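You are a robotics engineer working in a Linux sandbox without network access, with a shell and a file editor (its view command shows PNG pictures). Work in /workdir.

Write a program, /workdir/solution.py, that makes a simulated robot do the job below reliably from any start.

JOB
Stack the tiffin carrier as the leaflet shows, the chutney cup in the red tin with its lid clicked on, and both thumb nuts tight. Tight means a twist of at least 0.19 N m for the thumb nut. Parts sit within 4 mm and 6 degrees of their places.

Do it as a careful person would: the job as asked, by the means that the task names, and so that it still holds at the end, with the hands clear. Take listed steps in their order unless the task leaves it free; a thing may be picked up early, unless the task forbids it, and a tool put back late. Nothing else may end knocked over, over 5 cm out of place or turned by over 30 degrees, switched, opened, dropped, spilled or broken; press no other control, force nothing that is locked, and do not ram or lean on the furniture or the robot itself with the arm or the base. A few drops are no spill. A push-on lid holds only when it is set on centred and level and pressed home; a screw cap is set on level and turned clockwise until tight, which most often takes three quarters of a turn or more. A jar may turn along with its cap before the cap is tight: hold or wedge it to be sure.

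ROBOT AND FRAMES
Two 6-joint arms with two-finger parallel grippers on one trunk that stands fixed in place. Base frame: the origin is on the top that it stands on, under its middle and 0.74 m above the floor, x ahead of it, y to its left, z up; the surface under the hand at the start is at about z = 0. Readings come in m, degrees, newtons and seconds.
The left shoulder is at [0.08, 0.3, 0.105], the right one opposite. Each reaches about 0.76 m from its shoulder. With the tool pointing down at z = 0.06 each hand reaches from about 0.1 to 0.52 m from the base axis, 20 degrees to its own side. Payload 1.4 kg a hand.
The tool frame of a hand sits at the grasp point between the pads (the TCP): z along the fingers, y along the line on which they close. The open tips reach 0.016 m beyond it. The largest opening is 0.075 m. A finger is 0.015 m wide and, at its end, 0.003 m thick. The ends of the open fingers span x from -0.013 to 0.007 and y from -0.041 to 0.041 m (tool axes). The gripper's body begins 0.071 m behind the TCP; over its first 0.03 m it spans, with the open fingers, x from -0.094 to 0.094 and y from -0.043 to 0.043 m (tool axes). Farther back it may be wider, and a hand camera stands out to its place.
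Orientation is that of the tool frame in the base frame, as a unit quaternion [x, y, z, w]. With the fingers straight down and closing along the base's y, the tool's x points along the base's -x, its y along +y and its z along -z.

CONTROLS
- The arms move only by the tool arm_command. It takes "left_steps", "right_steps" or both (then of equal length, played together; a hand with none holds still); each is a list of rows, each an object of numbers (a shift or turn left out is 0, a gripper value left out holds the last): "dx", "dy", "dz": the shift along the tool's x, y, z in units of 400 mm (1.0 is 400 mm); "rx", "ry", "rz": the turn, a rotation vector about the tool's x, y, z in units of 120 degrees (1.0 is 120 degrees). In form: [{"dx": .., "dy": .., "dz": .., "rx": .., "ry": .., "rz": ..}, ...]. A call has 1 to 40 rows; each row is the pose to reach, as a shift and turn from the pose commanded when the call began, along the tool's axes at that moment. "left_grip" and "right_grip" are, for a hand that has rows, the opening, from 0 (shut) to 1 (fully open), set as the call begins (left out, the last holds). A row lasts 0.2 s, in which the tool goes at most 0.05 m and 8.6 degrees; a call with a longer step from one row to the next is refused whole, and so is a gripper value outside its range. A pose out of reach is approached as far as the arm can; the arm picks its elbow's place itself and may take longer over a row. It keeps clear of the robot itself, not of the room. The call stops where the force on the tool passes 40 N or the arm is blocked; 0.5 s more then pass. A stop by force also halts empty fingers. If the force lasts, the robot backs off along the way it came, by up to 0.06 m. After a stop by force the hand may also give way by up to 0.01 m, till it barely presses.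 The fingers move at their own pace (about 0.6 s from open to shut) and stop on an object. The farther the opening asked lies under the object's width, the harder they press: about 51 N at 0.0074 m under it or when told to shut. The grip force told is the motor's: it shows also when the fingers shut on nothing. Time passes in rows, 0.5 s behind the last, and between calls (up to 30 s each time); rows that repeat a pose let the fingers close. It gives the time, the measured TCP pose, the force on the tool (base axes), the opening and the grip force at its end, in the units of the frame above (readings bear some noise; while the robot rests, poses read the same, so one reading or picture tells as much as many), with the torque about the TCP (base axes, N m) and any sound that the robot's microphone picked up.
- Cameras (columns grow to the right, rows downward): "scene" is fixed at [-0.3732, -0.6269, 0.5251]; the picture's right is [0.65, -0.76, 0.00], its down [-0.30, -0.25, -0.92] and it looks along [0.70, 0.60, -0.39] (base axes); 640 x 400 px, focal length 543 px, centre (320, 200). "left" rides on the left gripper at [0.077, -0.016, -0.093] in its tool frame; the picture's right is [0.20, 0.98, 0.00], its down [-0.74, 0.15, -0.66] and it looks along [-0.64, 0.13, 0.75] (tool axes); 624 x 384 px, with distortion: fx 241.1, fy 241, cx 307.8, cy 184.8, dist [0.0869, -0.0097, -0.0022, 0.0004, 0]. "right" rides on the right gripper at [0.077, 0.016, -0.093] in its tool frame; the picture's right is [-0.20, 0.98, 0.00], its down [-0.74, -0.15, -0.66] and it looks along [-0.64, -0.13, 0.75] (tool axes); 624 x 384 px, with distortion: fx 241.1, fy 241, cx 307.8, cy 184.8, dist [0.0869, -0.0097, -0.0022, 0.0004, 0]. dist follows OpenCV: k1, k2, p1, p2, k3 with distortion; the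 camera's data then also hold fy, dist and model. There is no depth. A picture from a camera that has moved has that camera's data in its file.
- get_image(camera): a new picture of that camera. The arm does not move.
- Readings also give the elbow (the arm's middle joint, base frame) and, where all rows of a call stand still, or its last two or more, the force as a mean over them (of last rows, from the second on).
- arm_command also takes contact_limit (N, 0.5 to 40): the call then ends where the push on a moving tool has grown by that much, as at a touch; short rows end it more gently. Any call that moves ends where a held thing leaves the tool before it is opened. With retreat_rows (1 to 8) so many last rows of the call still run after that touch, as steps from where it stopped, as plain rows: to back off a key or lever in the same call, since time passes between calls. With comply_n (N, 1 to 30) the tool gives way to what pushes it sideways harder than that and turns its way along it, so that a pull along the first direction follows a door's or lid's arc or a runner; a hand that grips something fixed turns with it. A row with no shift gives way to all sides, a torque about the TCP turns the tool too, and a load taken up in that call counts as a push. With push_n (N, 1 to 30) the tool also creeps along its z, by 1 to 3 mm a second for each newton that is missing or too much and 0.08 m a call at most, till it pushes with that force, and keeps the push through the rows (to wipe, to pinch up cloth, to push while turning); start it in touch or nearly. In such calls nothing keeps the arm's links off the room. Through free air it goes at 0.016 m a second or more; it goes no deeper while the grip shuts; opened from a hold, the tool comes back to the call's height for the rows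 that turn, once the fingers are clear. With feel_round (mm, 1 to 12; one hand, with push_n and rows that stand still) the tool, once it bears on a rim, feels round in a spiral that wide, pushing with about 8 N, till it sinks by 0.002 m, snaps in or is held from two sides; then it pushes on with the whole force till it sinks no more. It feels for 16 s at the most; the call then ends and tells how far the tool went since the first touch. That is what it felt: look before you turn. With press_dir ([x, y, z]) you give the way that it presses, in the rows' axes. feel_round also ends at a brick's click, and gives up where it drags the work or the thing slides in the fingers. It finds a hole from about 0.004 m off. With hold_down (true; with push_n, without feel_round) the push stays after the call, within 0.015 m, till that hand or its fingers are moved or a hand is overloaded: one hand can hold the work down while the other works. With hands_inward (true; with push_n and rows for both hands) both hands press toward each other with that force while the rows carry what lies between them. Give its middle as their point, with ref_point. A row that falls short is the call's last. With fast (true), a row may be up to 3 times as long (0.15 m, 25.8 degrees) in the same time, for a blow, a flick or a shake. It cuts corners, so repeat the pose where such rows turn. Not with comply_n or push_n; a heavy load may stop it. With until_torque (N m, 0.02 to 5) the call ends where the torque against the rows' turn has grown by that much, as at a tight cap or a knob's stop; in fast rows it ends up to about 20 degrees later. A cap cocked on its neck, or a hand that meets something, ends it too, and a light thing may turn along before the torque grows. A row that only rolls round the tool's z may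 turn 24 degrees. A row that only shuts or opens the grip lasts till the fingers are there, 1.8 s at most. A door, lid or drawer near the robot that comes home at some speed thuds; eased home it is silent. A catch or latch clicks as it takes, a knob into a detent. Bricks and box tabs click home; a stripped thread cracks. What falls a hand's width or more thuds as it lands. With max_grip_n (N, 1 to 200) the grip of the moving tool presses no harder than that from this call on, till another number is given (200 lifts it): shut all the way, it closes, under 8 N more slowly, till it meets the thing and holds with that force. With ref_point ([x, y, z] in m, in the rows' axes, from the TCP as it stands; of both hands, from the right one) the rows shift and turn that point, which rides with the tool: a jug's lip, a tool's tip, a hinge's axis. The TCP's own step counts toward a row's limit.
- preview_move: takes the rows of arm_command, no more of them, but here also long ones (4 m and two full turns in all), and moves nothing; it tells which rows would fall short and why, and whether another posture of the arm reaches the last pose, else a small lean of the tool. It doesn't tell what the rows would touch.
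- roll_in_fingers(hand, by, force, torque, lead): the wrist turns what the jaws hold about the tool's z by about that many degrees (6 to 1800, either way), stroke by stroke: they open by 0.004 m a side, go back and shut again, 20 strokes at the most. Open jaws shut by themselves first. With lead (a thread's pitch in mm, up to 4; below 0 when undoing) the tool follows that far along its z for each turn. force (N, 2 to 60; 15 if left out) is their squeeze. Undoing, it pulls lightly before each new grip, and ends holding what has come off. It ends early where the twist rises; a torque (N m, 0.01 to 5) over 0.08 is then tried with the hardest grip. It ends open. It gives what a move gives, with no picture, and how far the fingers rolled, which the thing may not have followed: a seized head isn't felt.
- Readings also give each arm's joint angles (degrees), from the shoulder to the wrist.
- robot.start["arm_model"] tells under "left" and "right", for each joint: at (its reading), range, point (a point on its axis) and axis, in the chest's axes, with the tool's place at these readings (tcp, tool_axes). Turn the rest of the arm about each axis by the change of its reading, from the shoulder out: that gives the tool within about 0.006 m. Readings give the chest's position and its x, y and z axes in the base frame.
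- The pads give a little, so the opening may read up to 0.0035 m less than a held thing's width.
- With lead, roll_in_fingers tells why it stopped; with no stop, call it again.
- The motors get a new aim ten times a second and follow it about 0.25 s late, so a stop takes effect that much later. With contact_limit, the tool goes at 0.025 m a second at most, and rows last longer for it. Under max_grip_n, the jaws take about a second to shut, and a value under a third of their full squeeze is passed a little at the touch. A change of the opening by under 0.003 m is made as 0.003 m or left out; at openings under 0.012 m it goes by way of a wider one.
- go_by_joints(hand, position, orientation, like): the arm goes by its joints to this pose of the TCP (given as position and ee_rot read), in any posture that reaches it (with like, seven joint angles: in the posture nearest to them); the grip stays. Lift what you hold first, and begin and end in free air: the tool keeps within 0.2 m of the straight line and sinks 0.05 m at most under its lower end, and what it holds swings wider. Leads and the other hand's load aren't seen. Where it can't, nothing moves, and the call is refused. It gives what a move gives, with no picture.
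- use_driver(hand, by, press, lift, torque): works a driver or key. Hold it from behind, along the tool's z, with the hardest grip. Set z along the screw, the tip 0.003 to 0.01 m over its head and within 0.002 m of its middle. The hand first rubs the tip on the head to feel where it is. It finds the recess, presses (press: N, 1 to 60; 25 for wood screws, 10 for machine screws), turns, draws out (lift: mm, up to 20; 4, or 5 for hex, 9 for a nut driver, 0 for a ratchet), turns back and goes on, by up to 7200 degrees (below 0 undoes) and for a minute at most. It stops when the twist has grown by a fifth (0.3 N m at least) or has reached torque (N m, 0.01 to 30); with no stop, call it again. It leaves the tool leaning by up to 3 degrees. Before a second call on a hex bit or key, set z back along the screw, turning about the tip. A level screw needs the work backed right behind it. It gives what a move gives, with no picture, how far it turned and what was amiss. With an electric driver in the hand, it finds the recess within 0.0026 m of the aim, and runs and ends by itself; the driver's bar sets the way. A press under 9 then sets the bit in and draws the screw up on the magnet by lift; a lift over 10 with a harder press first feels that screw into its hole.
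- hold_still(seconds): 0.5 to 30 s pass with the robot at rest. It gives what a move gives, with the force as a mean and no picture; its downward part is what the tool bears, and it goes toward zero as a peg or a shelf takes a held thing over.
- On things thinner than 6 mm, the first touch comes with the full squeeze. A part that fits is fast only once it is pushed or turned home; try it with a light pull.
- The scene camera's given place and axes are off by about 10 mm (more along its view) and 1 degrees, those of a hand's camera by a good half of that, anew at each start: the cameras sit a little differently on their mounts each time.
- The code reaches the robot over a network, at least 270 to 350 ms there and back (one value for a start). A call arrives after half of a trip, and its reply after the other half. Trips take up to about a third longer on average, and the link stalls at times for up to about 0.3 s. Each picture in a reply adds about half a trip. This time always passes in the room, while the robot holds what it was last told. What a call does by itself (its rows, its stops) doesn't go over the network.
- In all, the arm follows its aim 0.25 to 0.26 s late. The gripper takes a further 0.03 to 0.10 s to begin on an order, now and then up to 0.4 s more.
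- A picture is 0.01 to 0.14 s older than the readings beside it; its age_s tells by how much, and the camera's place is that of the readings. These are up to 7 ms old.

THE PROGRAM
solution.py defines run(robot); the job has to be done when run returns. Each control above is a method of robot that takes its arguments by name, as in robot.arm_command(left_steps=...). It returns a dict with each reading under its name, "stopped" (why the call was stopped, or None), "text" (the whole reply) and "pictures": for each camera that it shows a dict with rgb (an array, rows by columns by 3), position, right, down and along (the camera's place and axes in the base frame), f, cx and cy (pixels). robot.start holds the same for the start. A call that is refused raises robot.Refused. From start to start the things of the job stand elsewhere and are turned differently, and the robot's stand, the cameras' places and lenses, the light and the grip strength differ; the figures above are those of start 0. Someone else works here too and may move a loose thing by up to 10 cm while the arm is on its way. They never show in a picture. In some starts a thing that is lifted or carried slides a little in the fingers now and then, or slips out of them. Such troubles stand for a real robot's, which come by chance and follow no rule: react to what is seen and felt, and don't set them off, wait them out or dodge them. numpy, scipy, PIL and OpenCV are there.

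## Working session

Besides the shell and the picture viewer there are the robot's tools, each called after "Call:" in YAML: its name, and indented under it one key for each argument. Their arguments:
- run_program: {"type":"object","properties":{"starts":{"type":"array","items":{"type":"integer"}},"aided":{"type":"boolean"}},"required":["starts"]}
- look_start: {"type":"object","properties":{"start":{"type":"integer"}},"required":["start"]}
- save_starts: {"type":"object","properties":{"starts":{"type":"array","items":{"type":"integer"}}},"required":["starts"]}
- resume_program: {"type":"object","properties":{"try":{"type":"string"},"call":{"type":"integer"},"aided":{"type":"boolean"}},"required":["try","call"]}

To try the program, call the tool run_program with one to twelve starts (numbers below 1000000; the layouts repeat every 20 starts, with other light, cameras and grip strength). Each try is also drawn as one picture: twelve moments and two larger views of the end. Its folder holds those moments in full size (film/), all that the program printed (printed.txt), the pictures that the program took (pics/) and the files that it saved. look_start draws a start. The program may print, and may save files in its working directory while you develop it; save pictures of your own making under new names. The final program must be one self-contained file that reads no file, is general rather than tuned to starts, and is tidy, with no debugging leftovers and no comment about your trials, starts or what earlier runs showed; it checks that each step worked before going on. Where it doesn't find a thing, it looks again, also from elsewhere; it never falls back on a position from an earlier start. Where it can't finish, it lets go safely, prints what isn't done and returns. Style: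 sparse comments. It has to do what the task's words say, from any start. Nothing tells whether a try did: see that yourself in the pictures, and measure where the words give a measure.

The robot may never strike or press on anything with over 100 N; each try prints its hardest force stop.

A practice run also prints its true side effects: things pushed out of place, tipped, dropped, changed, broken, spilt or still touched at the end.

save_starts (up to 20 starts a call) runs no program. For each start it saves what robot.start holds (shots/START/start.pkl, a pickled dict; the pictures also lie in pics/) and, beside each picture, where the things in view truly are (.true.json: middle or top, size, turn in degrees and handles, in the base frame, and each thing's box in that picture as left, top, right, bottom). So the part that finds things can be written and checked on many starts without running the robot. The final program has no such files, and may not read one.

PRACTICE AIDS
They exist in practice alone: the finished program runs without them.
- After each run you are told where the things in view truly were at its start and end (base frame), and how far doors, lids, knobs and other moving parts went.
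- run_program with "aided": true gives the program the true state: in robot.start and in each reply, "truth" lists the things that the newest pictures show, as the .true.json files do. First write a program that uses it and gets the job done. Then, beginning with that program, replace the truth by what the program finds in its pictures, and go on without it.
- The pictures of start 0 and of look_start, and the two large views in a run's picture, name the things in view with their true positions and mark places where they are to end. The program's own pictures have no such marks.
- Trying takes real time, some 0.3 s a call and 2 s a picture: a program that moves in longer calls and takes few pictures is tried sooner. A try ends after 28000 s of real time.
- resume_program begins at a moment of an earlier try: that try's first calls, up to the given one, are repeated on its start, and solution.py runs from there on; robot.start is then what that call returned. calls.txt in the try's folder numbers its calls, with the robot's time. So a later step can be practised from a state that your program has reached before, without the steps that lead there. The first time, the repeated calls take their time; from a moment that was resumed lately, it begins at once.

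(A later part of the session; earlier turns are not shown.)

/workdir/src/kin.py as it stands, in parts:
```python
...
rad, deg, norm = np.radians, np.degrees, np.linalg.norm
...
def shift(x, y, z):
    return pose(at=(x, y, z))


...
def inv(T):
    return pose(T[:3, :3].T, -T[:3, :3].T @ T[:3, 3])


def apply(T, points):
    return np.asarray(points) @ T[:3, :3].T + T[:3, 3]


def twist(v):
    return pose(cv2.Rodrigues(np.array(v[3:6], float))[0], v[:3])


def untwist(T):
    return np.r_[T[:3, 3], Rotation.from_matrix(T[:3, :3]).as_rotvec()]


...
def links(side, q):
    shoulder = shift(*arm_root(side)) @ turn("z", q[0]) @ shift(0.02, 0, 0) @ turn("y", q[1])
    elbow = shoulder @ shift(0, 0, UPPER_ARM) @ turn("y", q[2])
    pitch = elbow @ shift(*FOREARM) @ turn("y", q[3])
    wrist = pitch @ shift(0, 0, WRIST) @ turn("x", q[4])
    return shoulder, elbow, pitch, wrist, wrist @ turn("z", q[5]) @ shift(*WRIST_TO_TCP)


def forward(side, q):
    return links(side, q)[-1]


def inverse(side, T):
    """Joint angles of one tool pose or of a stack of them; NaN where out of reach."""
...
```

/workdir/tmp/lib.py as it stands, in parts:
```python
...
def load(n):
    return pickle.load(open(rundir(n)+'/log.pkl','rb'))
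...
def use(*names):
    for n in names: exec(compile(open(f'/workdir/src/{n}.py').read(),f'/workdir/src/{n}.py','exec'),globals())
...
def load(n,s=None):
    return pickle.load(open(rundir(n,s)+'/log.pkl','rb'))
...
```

View /workdir/tmp/a.png

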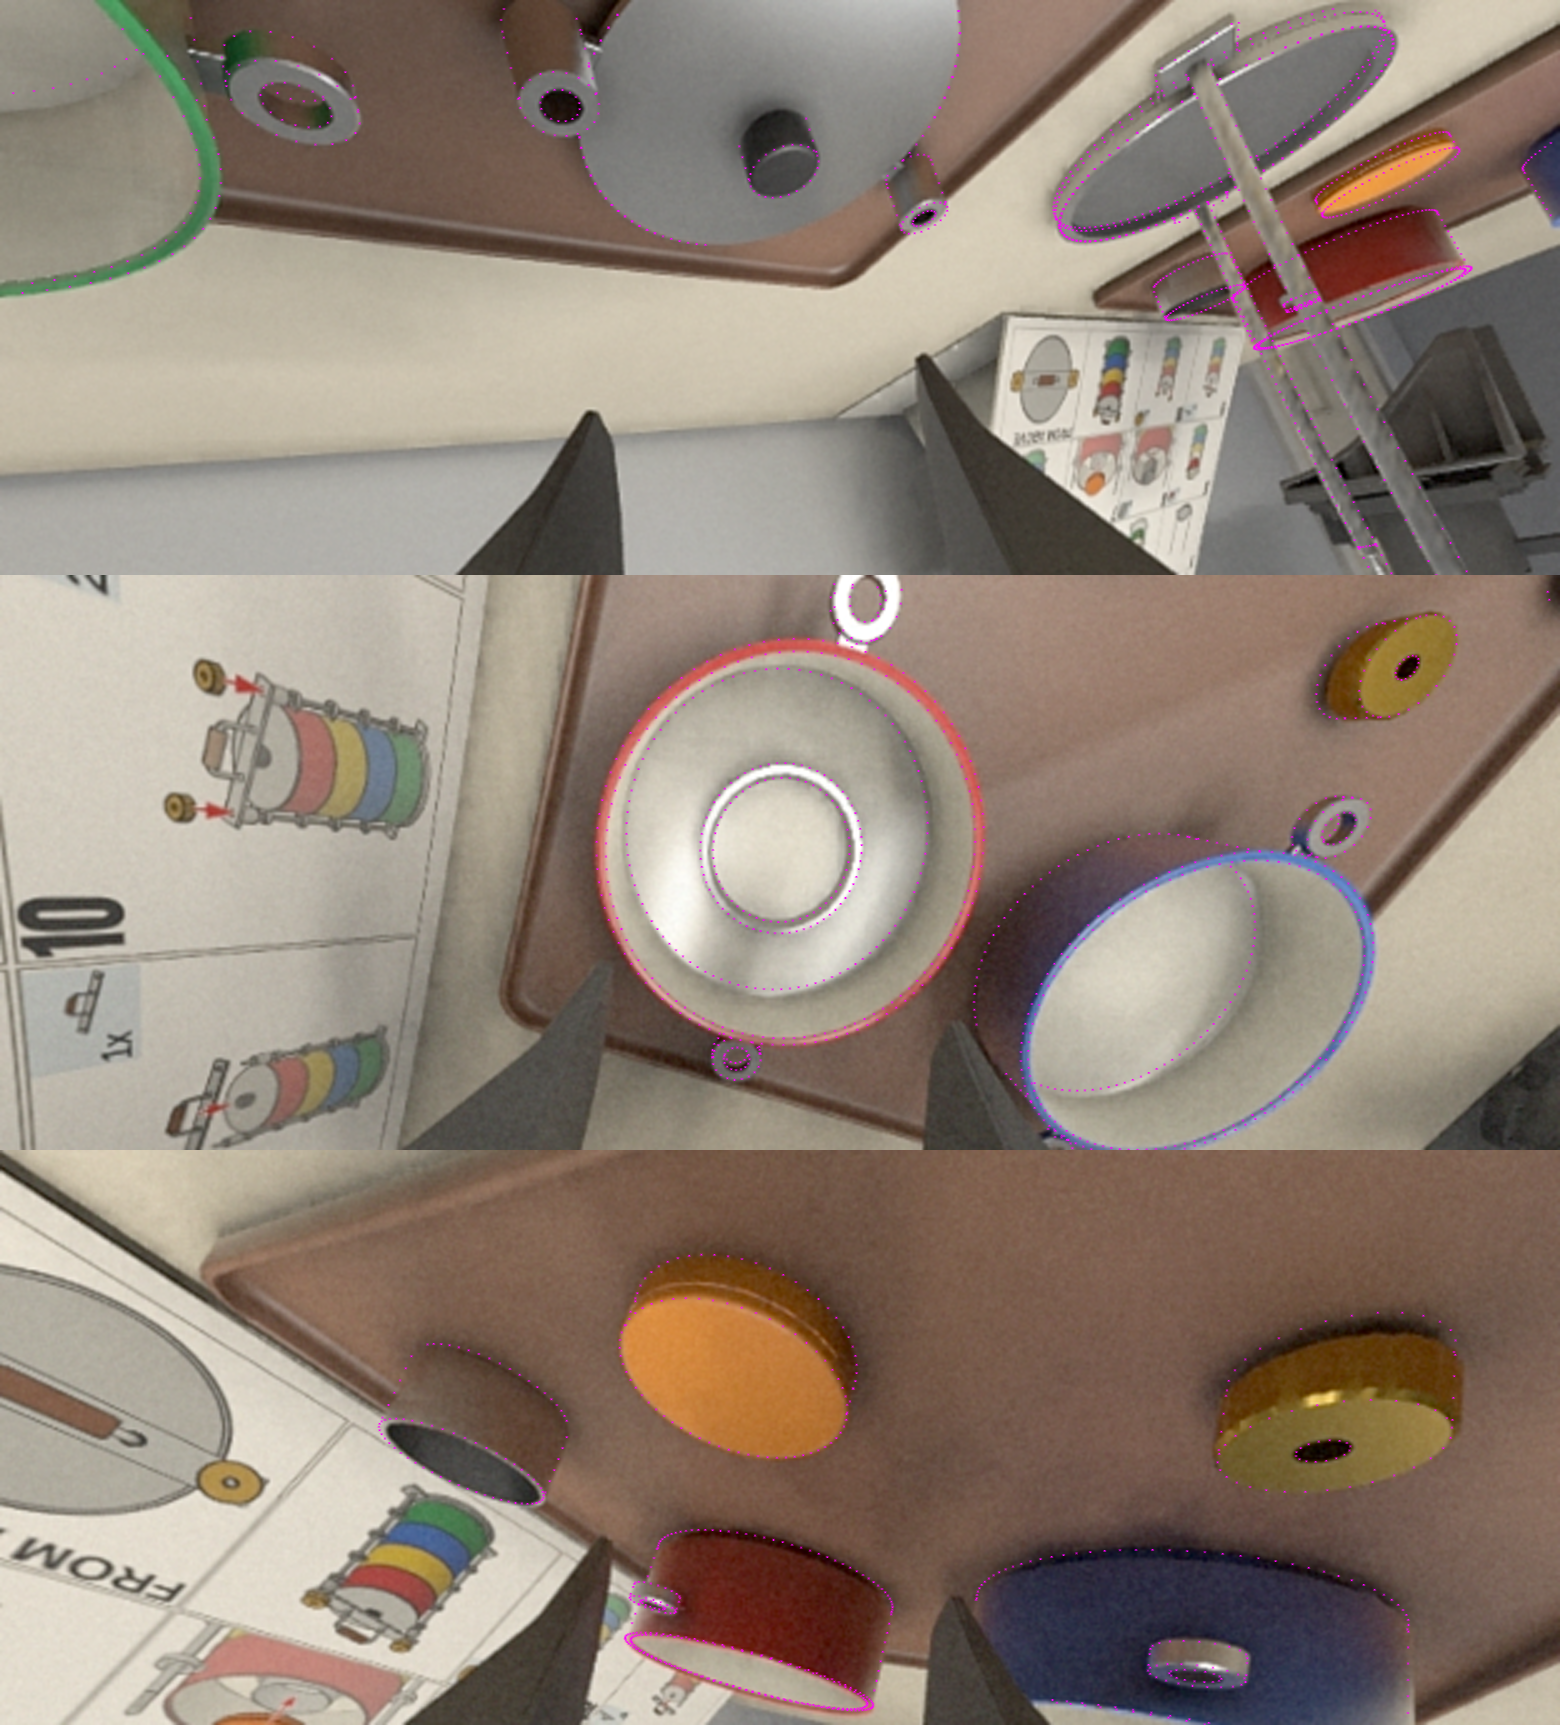

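```bash
cd /workdir; cat > tmp/kin1.py <<'E'
exec(open('tmp/lib.py').read());use('kin')
out=pickle.load(open('tmp/cal1.pkl','rb'))
last=None
for o in sorted(out,key=lambda o:(o['run'],o['s'],o['h'])):
    if o['score']<.45 or o['s'] not in (2,1,3,4):continue
    q=inverse(o['h'],o['T']@inv(o['M']));J=np.array([untwist(inv(o['T'])@forward(o['h'],q+e*.01)@o['M'])/.01 for e in np.eye(6)]).T
    sd=np.sqrt(np.diag(np.linalg.inv(J.T@o['H']@J)))
    if (o['s'],o['h'])!=last:print(o['s'],o['h'])
    last=o['s'],o['h']
    print('  ',o['q'].round(0),(q-o['q']).round(1),sd.max().round(1))
E
python3 tmp/kin1.py
```

```text
2 left
   [-1. 25. 77. 78.  1. -1.] [ 0.2  2.6 -3.3  3.7  1.1  0.8] 0.4
   [ 20.  26.  77.  78.  13. -81.] [-0.8  3.2 -4.8  4.6  1.4 -0.4] 0.3
   [-20.  22.  88.  61. -34.  -8.] [ 1.3  2.  -1.6  2.4  1.4  2. ] 0.4
   [  -5.   21.   89.   65.    2. -100.] [ 0.3  3.6 -4.4  4.5  1.3  0.9] 0.3
   [-26.  11. 106.  48. -38. -94.] [ 1.7  2.8 -2.2  2.4  1.8  2.4] 0.2
   [-31.  -1. 121.  44. -36. -84.] [ 1.6  3.2 -1.9  2.   1.2  2.3] 0.2
   [-68.   7. 120.  63. -13.  74.] [-0.3 -0.9  4.6 -1.5 -4.2  3.2] 1.8
   [-58.  -0. 122.  57. -33. -37.] [ 3.   2.7 -0.6  1.4  0.8  2.7] 0.2
   [-44.  -0. 122.  60. -46. -24.] [ 2.5  1.7 -0.7  0.8  1.   3.7] 0.3
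2 right
   [ 0. 26. 72. 83. -1.  1.] [ 0.5 -6.2  7.9 -7.4  0.5 -0.3] 0.9
   [ 3. 33. 71. 74. -1. 47.] [ 0.5 -5.4  7.5 -7.   0.4  0.3] 0.5
   [  0.  13.  98.  48. -31. -30.] [ 0.8 -5.8  6.2 -6.2  1.3 -0.8] 0.2
   [-24.  17.  93.  78.   0.  22.] [-1.2 -5.7  6.3 -7.   0.2 -2.1] 0.4
   [  2. -14. 122.  55.  29.  52.] [ 1.4 -6.3  4.1 -3.7  1.5  0.6] 0.7
   [  6.   0. 104.  76.  -0.  63.] [ 1.2 -5.1  4.1 -4.3  0.2  0.4] 0.3
   [ 40. -39. 138.  45.  12. -23.] [ 7.  -4.5  0.7 -0.4  4.8  4.3] 0.4
   [ 55. -34. 133.  29.  22.  55.] [ 7.1 -2.6  0.6 -1.6  6.1  3.1] 0.7
   [ 65.  17. 101.  32.  29. -49.] [ 1.5 -2.2  1.5 -3.7 -1.3 -0.4] 1.5
   [ 46.  -5. 103.  21.  21.  -3.] [ 1.9 -5.   7.4 -5.4 -0.9 -0.9] 2.1
   [ 63.  32.  58.  62.  18. -83.] [ 3.  -0.6  0.5 -3.3  2.   1.3] 3.5
   [  49.   17.   55.   80.    4. -102.] [ 2.6 -0.2  0.1 -3.5  0.6  1.5] 2.2
1 left
   [-1. 25. 77. 79.  1. -1.] [-0.7  0.2 -0.4  0.8 -0.5  1.9] 0.6
   [ -0. -14.  86.  82.   1.  -0.] [-0.9  0.  -0.1  1.3 -0.5  1.5] 2.9
   [-24. -15.  86.  82.   1.  -0.] [-1.  -0.4  1.   0.4 -1.3  1.5] 1.5
   [ 29. -19.  86.  82.  28. -99.] [-0.  -0.4  1.5  0.2  0.7  2. ] 0.9
   [   0.  -16.   86.   82.   34. -100.] [ 0.4  0.6 -0.2  1.1  0.2  3. ] 1.5
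   [-14. -10.  86.  82. -33.  99.] [-0.3 -1.5  2.  -0.2 -0.3  2.5] 2.0
   [-42.  -5.  86.  81. -34. 100.] [ 0.5 -1.7  1.8 -0.5 -0.1  2.7] 3.2
1 right
   [ 1. 26. 74. 81. -1. -0.] [-1.1  1.  -1.2  1.7 -1.9  3.8] 0.4
   [ 24. -14.  85.  82.  -0.   1.] [-1.9 -0.5  1.6  0.6 -2.1  3.4] 2.0
   [  0. -15.  86.  82.  -0.   0.] [-1.4  0.3  0.3  1.  -2.5  3.4] 1.3
   [  0. -15.  86.  81. -34.  99.] [-1.3  0.8 -0.3  1.8 -2.2  3.5] 0.5
   [-30. -20.  86.  82. -31.  99.] [-1.9  1.6 -0.6  1.6 -3.5  3. ] 0.5
   [ 42.  -6.  85.  81.  34. -99.] [-0.7  0.   1.5  0.5 -0.9  3.2] 2.0
   [ 15.  -9.  86.  81.  34. -99.] [-0.5  0.4  1.   0.1 -1.5  3.5] 2.1
3 left
   [-1. 25. 77. 78.  1. -1.] [ 0.3  0.1 -0.2  0.7  0.6 -2.1] 0.7
   [ -0. -15.  86.  81.   0.  -0.] [ 0.9  0.1  0.   0.8  1.3 -1.1] 3.2
   [-24. -15.  86.  81.   0.  -0.] [ 1.2 -1.   2.2 -0.5  0.9 -1.2] 3.8
   [ 30. -20.  86.  81.  29. -99.] [-1.   0.8 -0.   0.2  0.2 -3.4] 0.9
   [   0.  -15.   86.   81.   34. -100.] [ 2.2  0.2  0.7  1.1  2.2 -0.3] 1.1
   [-14. -11.  86.  82. -34.  99.] [ 0.1  1.9 -2.7  2.3  0.2 -1.1] 2.8
   [-42.  -6.  86.  81. -34.  99.] [-0.1  1.1 -1.   1.4 -0.2 -2. ] 3.4
3 right
   [ 1. 26. 74. 81. -1.  1.] [-0.1  1.4 -1.6  2.  -1.  -0.7] 0.4
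   [ 24. -15.  86.  82.  -1.   1.] [-0.8 -0.1  0.7  1.  -1.5 -1.2] 1.0
   [  0. -15.  86.  82.  -0.   0.] [-0.4  0.5  0.2  1.1 -1.7 -1.4] 1.0
   [  0. -15.  86.  82. -34.  99.] [-0.2  0.3  0.3  0.8 -1.5 -0.7] 0.5
   [-29. -20.  86.  82. -31.  99.] [-1.4  1.3 -0.8  1.8 -3.1 -1.9] 0.6
   [ 42.  -6.  86.  81.  34. -99.] [-0.7 -0.7  1.5  0.1 -1.  -2.1] 2.1
   [ 16.  -9.  86.  81.  34. -99.] [-1.1  0.1  0.4  0.1 -2.2 -2.1] 0.8
4 left
   [-1. 25. 78. 78.  1. -1.] [ 0.8  1.5 -1.2  1.3  1.6  1.3] 1.7
   [ -0. -14.  86.  82.   0.  -1.] [-0.  -0.1  0.6  0.5  0.4 -0.1] 4.8
   [-24. -14.  86.  82.   0.  -1.] [ 0.   0.6 -0.5  1.1 -0.1  0.9] 3.1
   [ 30. -19.  86.  82.  29. -99.] [-0.2 -1.1  1.2  0.1  0.8  0.3] 0.6
   [   0.  -15.   86.   82.   34. -100.] [2.6 1.  0.4 1.2 2.7 3.2] 0.5
   [-14. -10.  86.  82. -34.  99.] [ 0.3 -1.1  1.   0.   0.4  1.5] 2.0
   [-42.  -6.  86.  81. -34. 100.] [ 0.3 -0.6  0.4  0.2  0.1  1.3] 3.6
4 right
   [ 1. 26. 74. 81. -1.  1.] [ 0.1  2.5 -3.3  3.6  0.1  1.3] 0.9
   [ 24. -15.  86.  83.  -0.   1.] [-1.8  1.4 -0.1  2.  -0.3 -0.1] 0.5
   [  0. -15.  86.  83.  -0.  -1.] [-0.4  1.9 -0.4  2.1 -0.4  0.7] 1.6
   [  0. -15.  86.  82. -34.  99.] [0.8 0.4 0.5 1.5 0.6 2. ] 0.3
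   [-30. -19.  86.  83. -31.  99.] [-0.1  3.8 -1.3  2.4 -0.8  1.7] 0.3
   [ 42.  -6.  85.  81.  34. -99.] [-0.5 -1.1  2.6 -0.2  1.2 -0.5] 1.9
   [  16.   -9.   86.   81.   34. -100.] [-0.1 -0.3  1.7  0.2  0.3  0.4] 2.9
```

```bash
cd /workdir; cat > tmp/kin2.py <<'E'
exec(open('tmp/lib.py').read());use('kin')
out=pickle.load(open(sys.argv[1],'rb'))
G={}
for o in out:
    if o['score']>.5 and o['n']>200:G.setdefault((o['run'],o['s'],o['h']),[]).append(o)
for k in [(4,2,'right'),(4,2,'left'),(5,1,'right')]:
    print(k)
    for o in G[k]:
        T=o['T']@inv(o['M']);F=forward(o['h'],o['q']);print('  ',o['q'].round(0),((T-F)[:3,3]*1000).round(1),Rotation.from_matrix(T[:3,:3]@F[:3,:3].T).as_rotvec(degrees=True).round(1))
def grav(h,q):
    L=links(h,q);pts=[(apply(L[0],(0,0,.13)),1.5,1),(apply(L[1],(-.03,0,.12)),1.0,2),(apply(L[2],(0,0,.05)),.45,3),(apply(L[3],(0,0,.06)),.9,4)]
    ax=[(L[0],1,1),(L[1],1,2),(L[2],1,3),(L[3],0,4)];t=np.zeros(6)
    for T,a,j in ax:t[j]=sum(np.cross(p-T[:3,3],[0,0,-9.8*m])@T[:3,a] for p,m,l in pts if l>=j)
    return t
def fit(model,sig,name):
    tot=[];ps=[]
    for k,os in G.items():
        if len(os)<6:continue
        Ls=[np.linalg.cholesky(np.linalg.inv(np.linalg.inv(o['H'])+np.diag(np.r_[[.001]*3,[rad(.2)]*3]**2))).T for o in os]
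        def E(x):return [untwist(inv(o['T'])@model(o,x[6:])@o['M']@twist(x[:6])) for o in os]
        s=np.r_[[.001]*3,[rad(.25)]*3,sig]
        r=optimize.least_squares(lambda z:np.r_[np.concatenate([L@e for L,e in zip(Ls,E(z*s))]),z],np.zeros(len(s)),loss='soft_l1',f_scale=2)
        tot+=[(r.fun[:-len(s)].reshape(-1,6)**2).mean(1)];ps.append((k,(r.x*s)[6:]))
    print(name,np.median(np.concatenate(tot)),np.mean(np.minimum(np.concatenate(tot),10)));return ps
fit(lambda o,x:forward(o['h'],o['q']+x),[3]*6,'offsets')
ps=fit(lambda o,x:shift(*x[6:]/1000)@forward(o['h'],o['q']+x[:6]),[3]*6+[20]*3,'offsets+shift')
for k,p in ps[:8]:print(k,p.round(1))
def m3(o,x):
    T=forward(o['h'],o['q']+x[:6]);T[:3,:3]=Rotation.from_rotvec(rad(x[6:9])).as_matrix()@T[:3,:3];return T
ps=fit(m3,[1]*6+[3]*3,'offsets+baserot')
for k,p in ps[:8]:print(k,p.round(1))
ps=fit(lambda o,x:forward(o['h'],o['q']+x[:6]+grav(o['h'],o['q'])*np.r_[0,x[6:],0]),[3]*6+[.3,.3,1,1],'offsets+grav')
for k,p in ps[:8]:print(k,p.round(1))
ps=fit(lambda o,x:shift(*x[10:]/1000)@forward(o['h'],o['q']+x[:6]+grav(o['h'],o['q'])*np.r_[0,x[6:10],0]),[3]*6+[.3,.3,1,1]+[20]*3,'offsets+grav+shift')
for k,p in ps[:8]:print(k,p.round(1))
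E
time python3 tmp/kin2.py tmp/cal1.pkl
```

```text
(4, 2, 'right')
   [ 0. 26. 72. 83. -1.  1.] [-1.7  1.5 -0.3] [-0.4 -5.7  0.8]
   [ 3. 33. 71. 74. -1. 47.] [-1.2  2.1  2.1] [-0.1 -5.   0.1]
   [  0.  13.  98.  48. -31. -30.] [-3.7  1.2  7.9] [-1.4 -6.3  0.9]
   [-24.  17.  93.  78.   0.  22.] [-3.  -7.4 -2.6] [-2.7 -5.8  0.9]
   [  2. -14. 122.  55.  29.  52.] [-2.2  1.7  8. ] [-1.  -6.3  0.4]
   [  6.   0. 104.  76.  -0.  63.] [-2.   4.6  2.7] [ 0.5 -5.3  0.8]
   [ 40. -39. 138.  45.  12. -23.] [-9.1 11.6 13.4] [ 2.7 -4.7  0.7]
   [ 55. -34. 133.  29.  22.  55.] [-16.5  12.7  16.8] [ 3.6 -3.6  0.5]
   [ 65.  17. 101.  32.  29. -49.] [-8.7 14.5  9.9] [ 4.1 -0.9  2.5]
   [ 63.  32.  58.  62.  18. -83.] [-15.1  19.7  10.9] [ 3.  -2.7  1. ]
   [  49.   17.   55.   80.    4. -102.] [-5.3 21.4  8.7] [ 3.  -2.3  1. ]
(4, 2, 'left')
   [-1. 25. 77. 78.  1. -1.] [-1.8 -1.4  0.6] [-1.1  3.  -0.6]
   [ 20.  26.  77.  78.  13. -81.] [ 3.6 -8.4  3. ] [-2.3  2.4 -0.4]
   [-20.  22.  88.  61. -34.  -8.] [-2.4  7.  -6. ] [ 0.2  4.1 -0.6]
   [  -5.   21.   89.   65.    2. -100.] [-0.2 -1.6 -2.9] [-1.   3.8 -0.7]
   [-26.  11. 106.  48. -38. -94.] [  0.4   7.  -10.5] [ 0.7  4.5 -0.5]
   [-31.  -1. 121.  44. -36. -84.] [ -0.    6.6 -10.5] [ 1.7  4.4 -0.5]
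   [-58.  -0. 122.  57. -33. -37.] [ 4.4 13.9 -6.9] [3.7 3.4 0.8]
   [-44.  -0. 122.  60. -46. -24.] [ 1.9 10.5 -2.4] [2.2 4.  0. ]
(5, 1, 'right')
   [ 1. 26. 74. 81. -1. -0.] [-1.8  1.9  0.6] [ 1.8  1.6 -5. ]
   [ 24. -14.  85.  82.  -0.   1.] [-6.3 -1.4 -6.6] [ 2.4  3.  -3.9]
   [  0. -15.  86.  82.  -0.   0.] [-3.7  4.4 -3.6] [ 3.8  1.7 -3.4]
   [  0. -15.  86.  81. -34.  99.] [ 1.2 -1.8  1.1] [ 3.3  4.3 -2.9]
   [-30. -20.  86.  82. -31.  99.] [ 3.4 -3.3  1.7] [ 5.8  1.5 -2.3]
   [ 42.  -6.  85.  81.  34. -99.] [ -3.7  -5.8 -11.1] [ 1.1  1.3 -3. ]
   [ 15.  -9.  86.  81.  34. -99.] [ -2.5  -0.2 -10.9] [ 2.5  0.2 -2.6]
offsets 1.1173129936304085 2.267953049117631
offsets+shift 0.57027832745255 0.9159817648089433
(4, 2, 'right') [ -0.1   0.1  -0.3  -5.   -0.   -0.9 -22.2   1.9   2.1]
(4, 2, 'left') [ 1.  -0.7  1.9  2.2  1.4  1.4 16.5 -3.2  0.9]
(5, 0, 'left') [-0.5 -0.5  0.1  4.4 -0.9 -1.6 16.8  1.2 -4.7]
(5, 1, 'right') [-0.  -0.1 -0.7  2.4 -2.   4.8  5.8 -7.6 -4.4]
(5, 1, 'left') [-0.5 -0.7 -0.3  1.9 -0.3  1.8  5.1  0.6 -5.1]
(5, 3, 'right') [ 0.2  0.2 -1.   2.3 -1.4 -0.4  4.6 -3.6 -4.3]
(5, 3, 'left') [-0.1 -0.8  0.7  1.1  0.7 -2.6  6.1  3.2 -1.9]
(5, 4, 'right') [ 0.5 -0.9  2.6  1.6  0.2  1.9 11.6 -3.6  4.7]
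offsets+baserot 0.9141824883195296 1.9043248234617984
(4, 2, 'right') [ 1.8 -1.3  1.7 -2.8  0.1  1.2 -0.  -2.4  0.4]
(4, 2, 'left') [ 1.3  1.7 -2.4  3.4  2.   1.   0.8  0.4 -0.7]
(5, 0, 'left') [-0.4  2.6 -1.4  3.9 -1.4 -1.4 -0.4 -1.4 -0.1]
(5, 1, 'right') [-1.4  1.3 -0.8  2.3 -2.3  4.5 -0.5 -1.2  1.1]
(5, 1, 'left') [-0.4  0.4 -0.1  1.5 -0.5  1.4 -0.  -1.  -0.6]
(5, 3, 'right') [-0.5  0.9 -0.6  1.7 -1.6 -0.2 -0.3 -0.6  0.9]
(5, 3, 'left') [ 0.3  0.5 -0.3  1.3  0.5 -1.9 -0.2 -0.6  0.1]
(5, 4, 'right') [-0.3  2.3 -1.1  2.7  0.4  1.2  0.3 -0.6  0.4]
offsets+grav 0.8823547879765096 1.8445020857667493
(4, 2, 'right') [ 1.4 -5.8  3.5 -5.4  0.   0.1  0.3  0.1  0.8  1.2]
(4, 2, 'left') [ 0.9  3.7 -2.2  4.   1.6  1.2 -0.2 -0.2  0.8 -1.5]
(5, 0, 'left') [-0.3  3.3 -1.1  2.9 -1.1 -1.2 -0.2 -0.1  0.6 -0.8]
(5, 1, 'right') [-1.3  1.2 -0.6  1.2 -2.2  3.7 -0.1  0.   0.6 -0.6]
(5, 1, 'left') [-0.4  0.   0.3  0.5 -0.4  2.  -0.  -0.   0.8 -0.3]
(5, 3, 'right') [-0.4  0.8 -0.7  1.2 -1.5 -1.  -0.   0.   0.4 -0.2]
(5, 3, 'left') [ 0.4  0.5  0.1  0.6  0.6 -2.  -0.1 -0.   0.5 -0.6]
(5, 4, 'right') [-0.3  2.6 -0.8  2.4  0.   1.  -0.3 -0.  -0.3 -0.6]
offsets+grav+shift 0.49286964812693745 0.8151314012660439
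(4, 2, 'right') [ -0.2  -1.   -0.7  -5.3  -0.   -1.    0.1   0.2   0.7   1.  -21.6   2.9   3.6]
(4, 2, 'left') [ 0.6  0.9  0.3  2.3  1.4  1.  -0.2  0.2  0.3 -0.4 14.7 -0.8  2. ]
(5, 0, 'left') [-0.4 -1.   1.5  2.7 -0.9 -1.4  0.   0.1  1.  -0.1 16.7  0.7  0.7]
(5, 1, 'right') [-0.1 -0.6  0.2  1.2 -2.   4.8  0.   0.1  0.6 -0.1  5.9 -7.2 -0.6]
(5, 1, 'left') [-0.5 -1.2  0.8  0.7 -0.3  1.9  0.   0.   0.7  0.   5.4  0.4 -1.2]
(5, 3, 'right') [ 0.3 -0.5 -0.3  1.5 -1.4 -0.4  0.1  0.1  0.3  0.1  5.6 -3.7 -1.2]
(5, 3, 'left') [-0.  -1.2  1.4  0.2  0.7 -2.5  0.   0.   0.5  0.2  6.4  3.   0.9]
(5, 4, 'right') [ 0.5 -0.7  2.2  1.4  0.2  1.9 -0.1  0.1  0.1 -0.1 11.5 -3.5  5.4]
real	0m24.889s
user	0m24.976s
sys	0m0.100s
```

```bash
cd /workdir && ls -la . src tmp
```

```text
.:
total 48
drwxr-xr-x  8 agent agent 4096 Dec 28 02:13 .
drwxr-xr-x 22 root  root  4096 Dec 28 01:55 ..
drwxr-xr-x  2 agent agent 4096 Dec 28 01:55 pics
drwxr-xr-x 17 agent agent 4096 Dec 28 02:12 runs
drwxr-xr-x 22 agent agent 4096 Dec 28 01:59 shots
-rw-r--r--  1 agent agent 9673 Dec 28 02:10 solution.py
drwxr-xr-x  2 agent agent 4096 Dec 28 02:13 src
drwxr-xr-x  3 agent agent 4096 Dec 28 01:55 start0
drwxr-xr-x  2 agent agent 4096 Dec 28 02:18 tmp

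src:
total 40
drwxr-xr-x 2 agent agent 4096 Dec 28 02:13 .
drwxr-xr-x 8 agent agent 4096 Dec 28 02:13 ..
-rw-r--r-- 1 agent agent  818 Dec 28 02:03 dev.py
-rw-r--r-- 1 agent agent 4207 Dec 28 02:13 kin.py
-rw-r--r-- 1 agent agent 3627 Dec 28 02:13 picture.py
-rw-r--r-- 1 agent agent 3899 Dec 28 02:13 shapes.py
-rw-r--r-- 1 agent agent 1688 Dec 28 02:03 x1.py
-rw-r--r-- 1 agent agent 1153 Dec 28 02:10 x2.py
-rw-r--r-- 1 agent agent 3504 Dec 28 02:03 x_base.py

tmp:
total 310448
drwxr-xr-x 2 agent agent      4096 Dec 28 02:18 .
drwxr-xr-x 8 agent agent      4096 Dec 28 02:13 ..
-rw-r--r-- 1 agent agent   3104818 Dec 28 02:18 a.png
-rw-r--r-- 1 agent agent    976390 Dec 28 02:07 b.png
-rw-r--r-- 1 agent agent 146549999 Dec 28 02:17 cal0.pkl
-rw-r--r-- 1 agent agent      3876 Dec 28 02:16 cal0.py
-rw-r--r-- 1 agent agent 146551738 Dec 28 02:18 cal1.pkl
-rw-r--r-- 1 agent agent      3284 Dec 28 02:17 cal1.py
-rw-r--r-- 1 agent agent      1497 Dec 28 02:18 dims.pkl
-rw-r--r-- 1 agent agent      5185 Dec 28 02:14 fing.pkl
-rw-r--r-- 1 agent agent      1033 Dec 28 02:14 fing0.py
-rw-r--r-- 1 agent agent      4146 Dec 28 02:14 fing1.py
-rw-r--r-- 1 agent agent       542 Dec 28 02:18 kin1.py
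-rw-r--r-- 1 agent agent      2222 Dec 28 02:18 kin2.py
-rw-r--r-- 1 agent agent      2333 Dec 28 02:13 lib.py
-rw-r--r-- 1 agent agent      1239 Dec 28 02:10 ov.py
-rw-r--r-- 1 agent agent      4440 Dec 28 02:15 parts0.py
-rw-r--r-- 1 agent agent       413 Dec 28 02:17 show0.py
-rw-r--r-- 1 agent agent       531 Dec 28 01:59 survey.py
-rw-r--r-- 1 agent agent   4258218 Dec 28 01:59 sv0.png
-rw-r--r-- 1 agent agent   4038960 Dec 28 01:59 sv12.png
-rw-r--r-- 1 agent agent   4236858 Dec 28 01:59 sv16.png
-rw-r--r-- 1 agent agent   3977675 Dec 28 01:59 sv4.png
-rw-r--r-- 1 agent agent   4102254 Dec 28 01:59 sv8.png
-rw-r--r-- 1 agent agent       667 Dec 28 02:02 t.py
```

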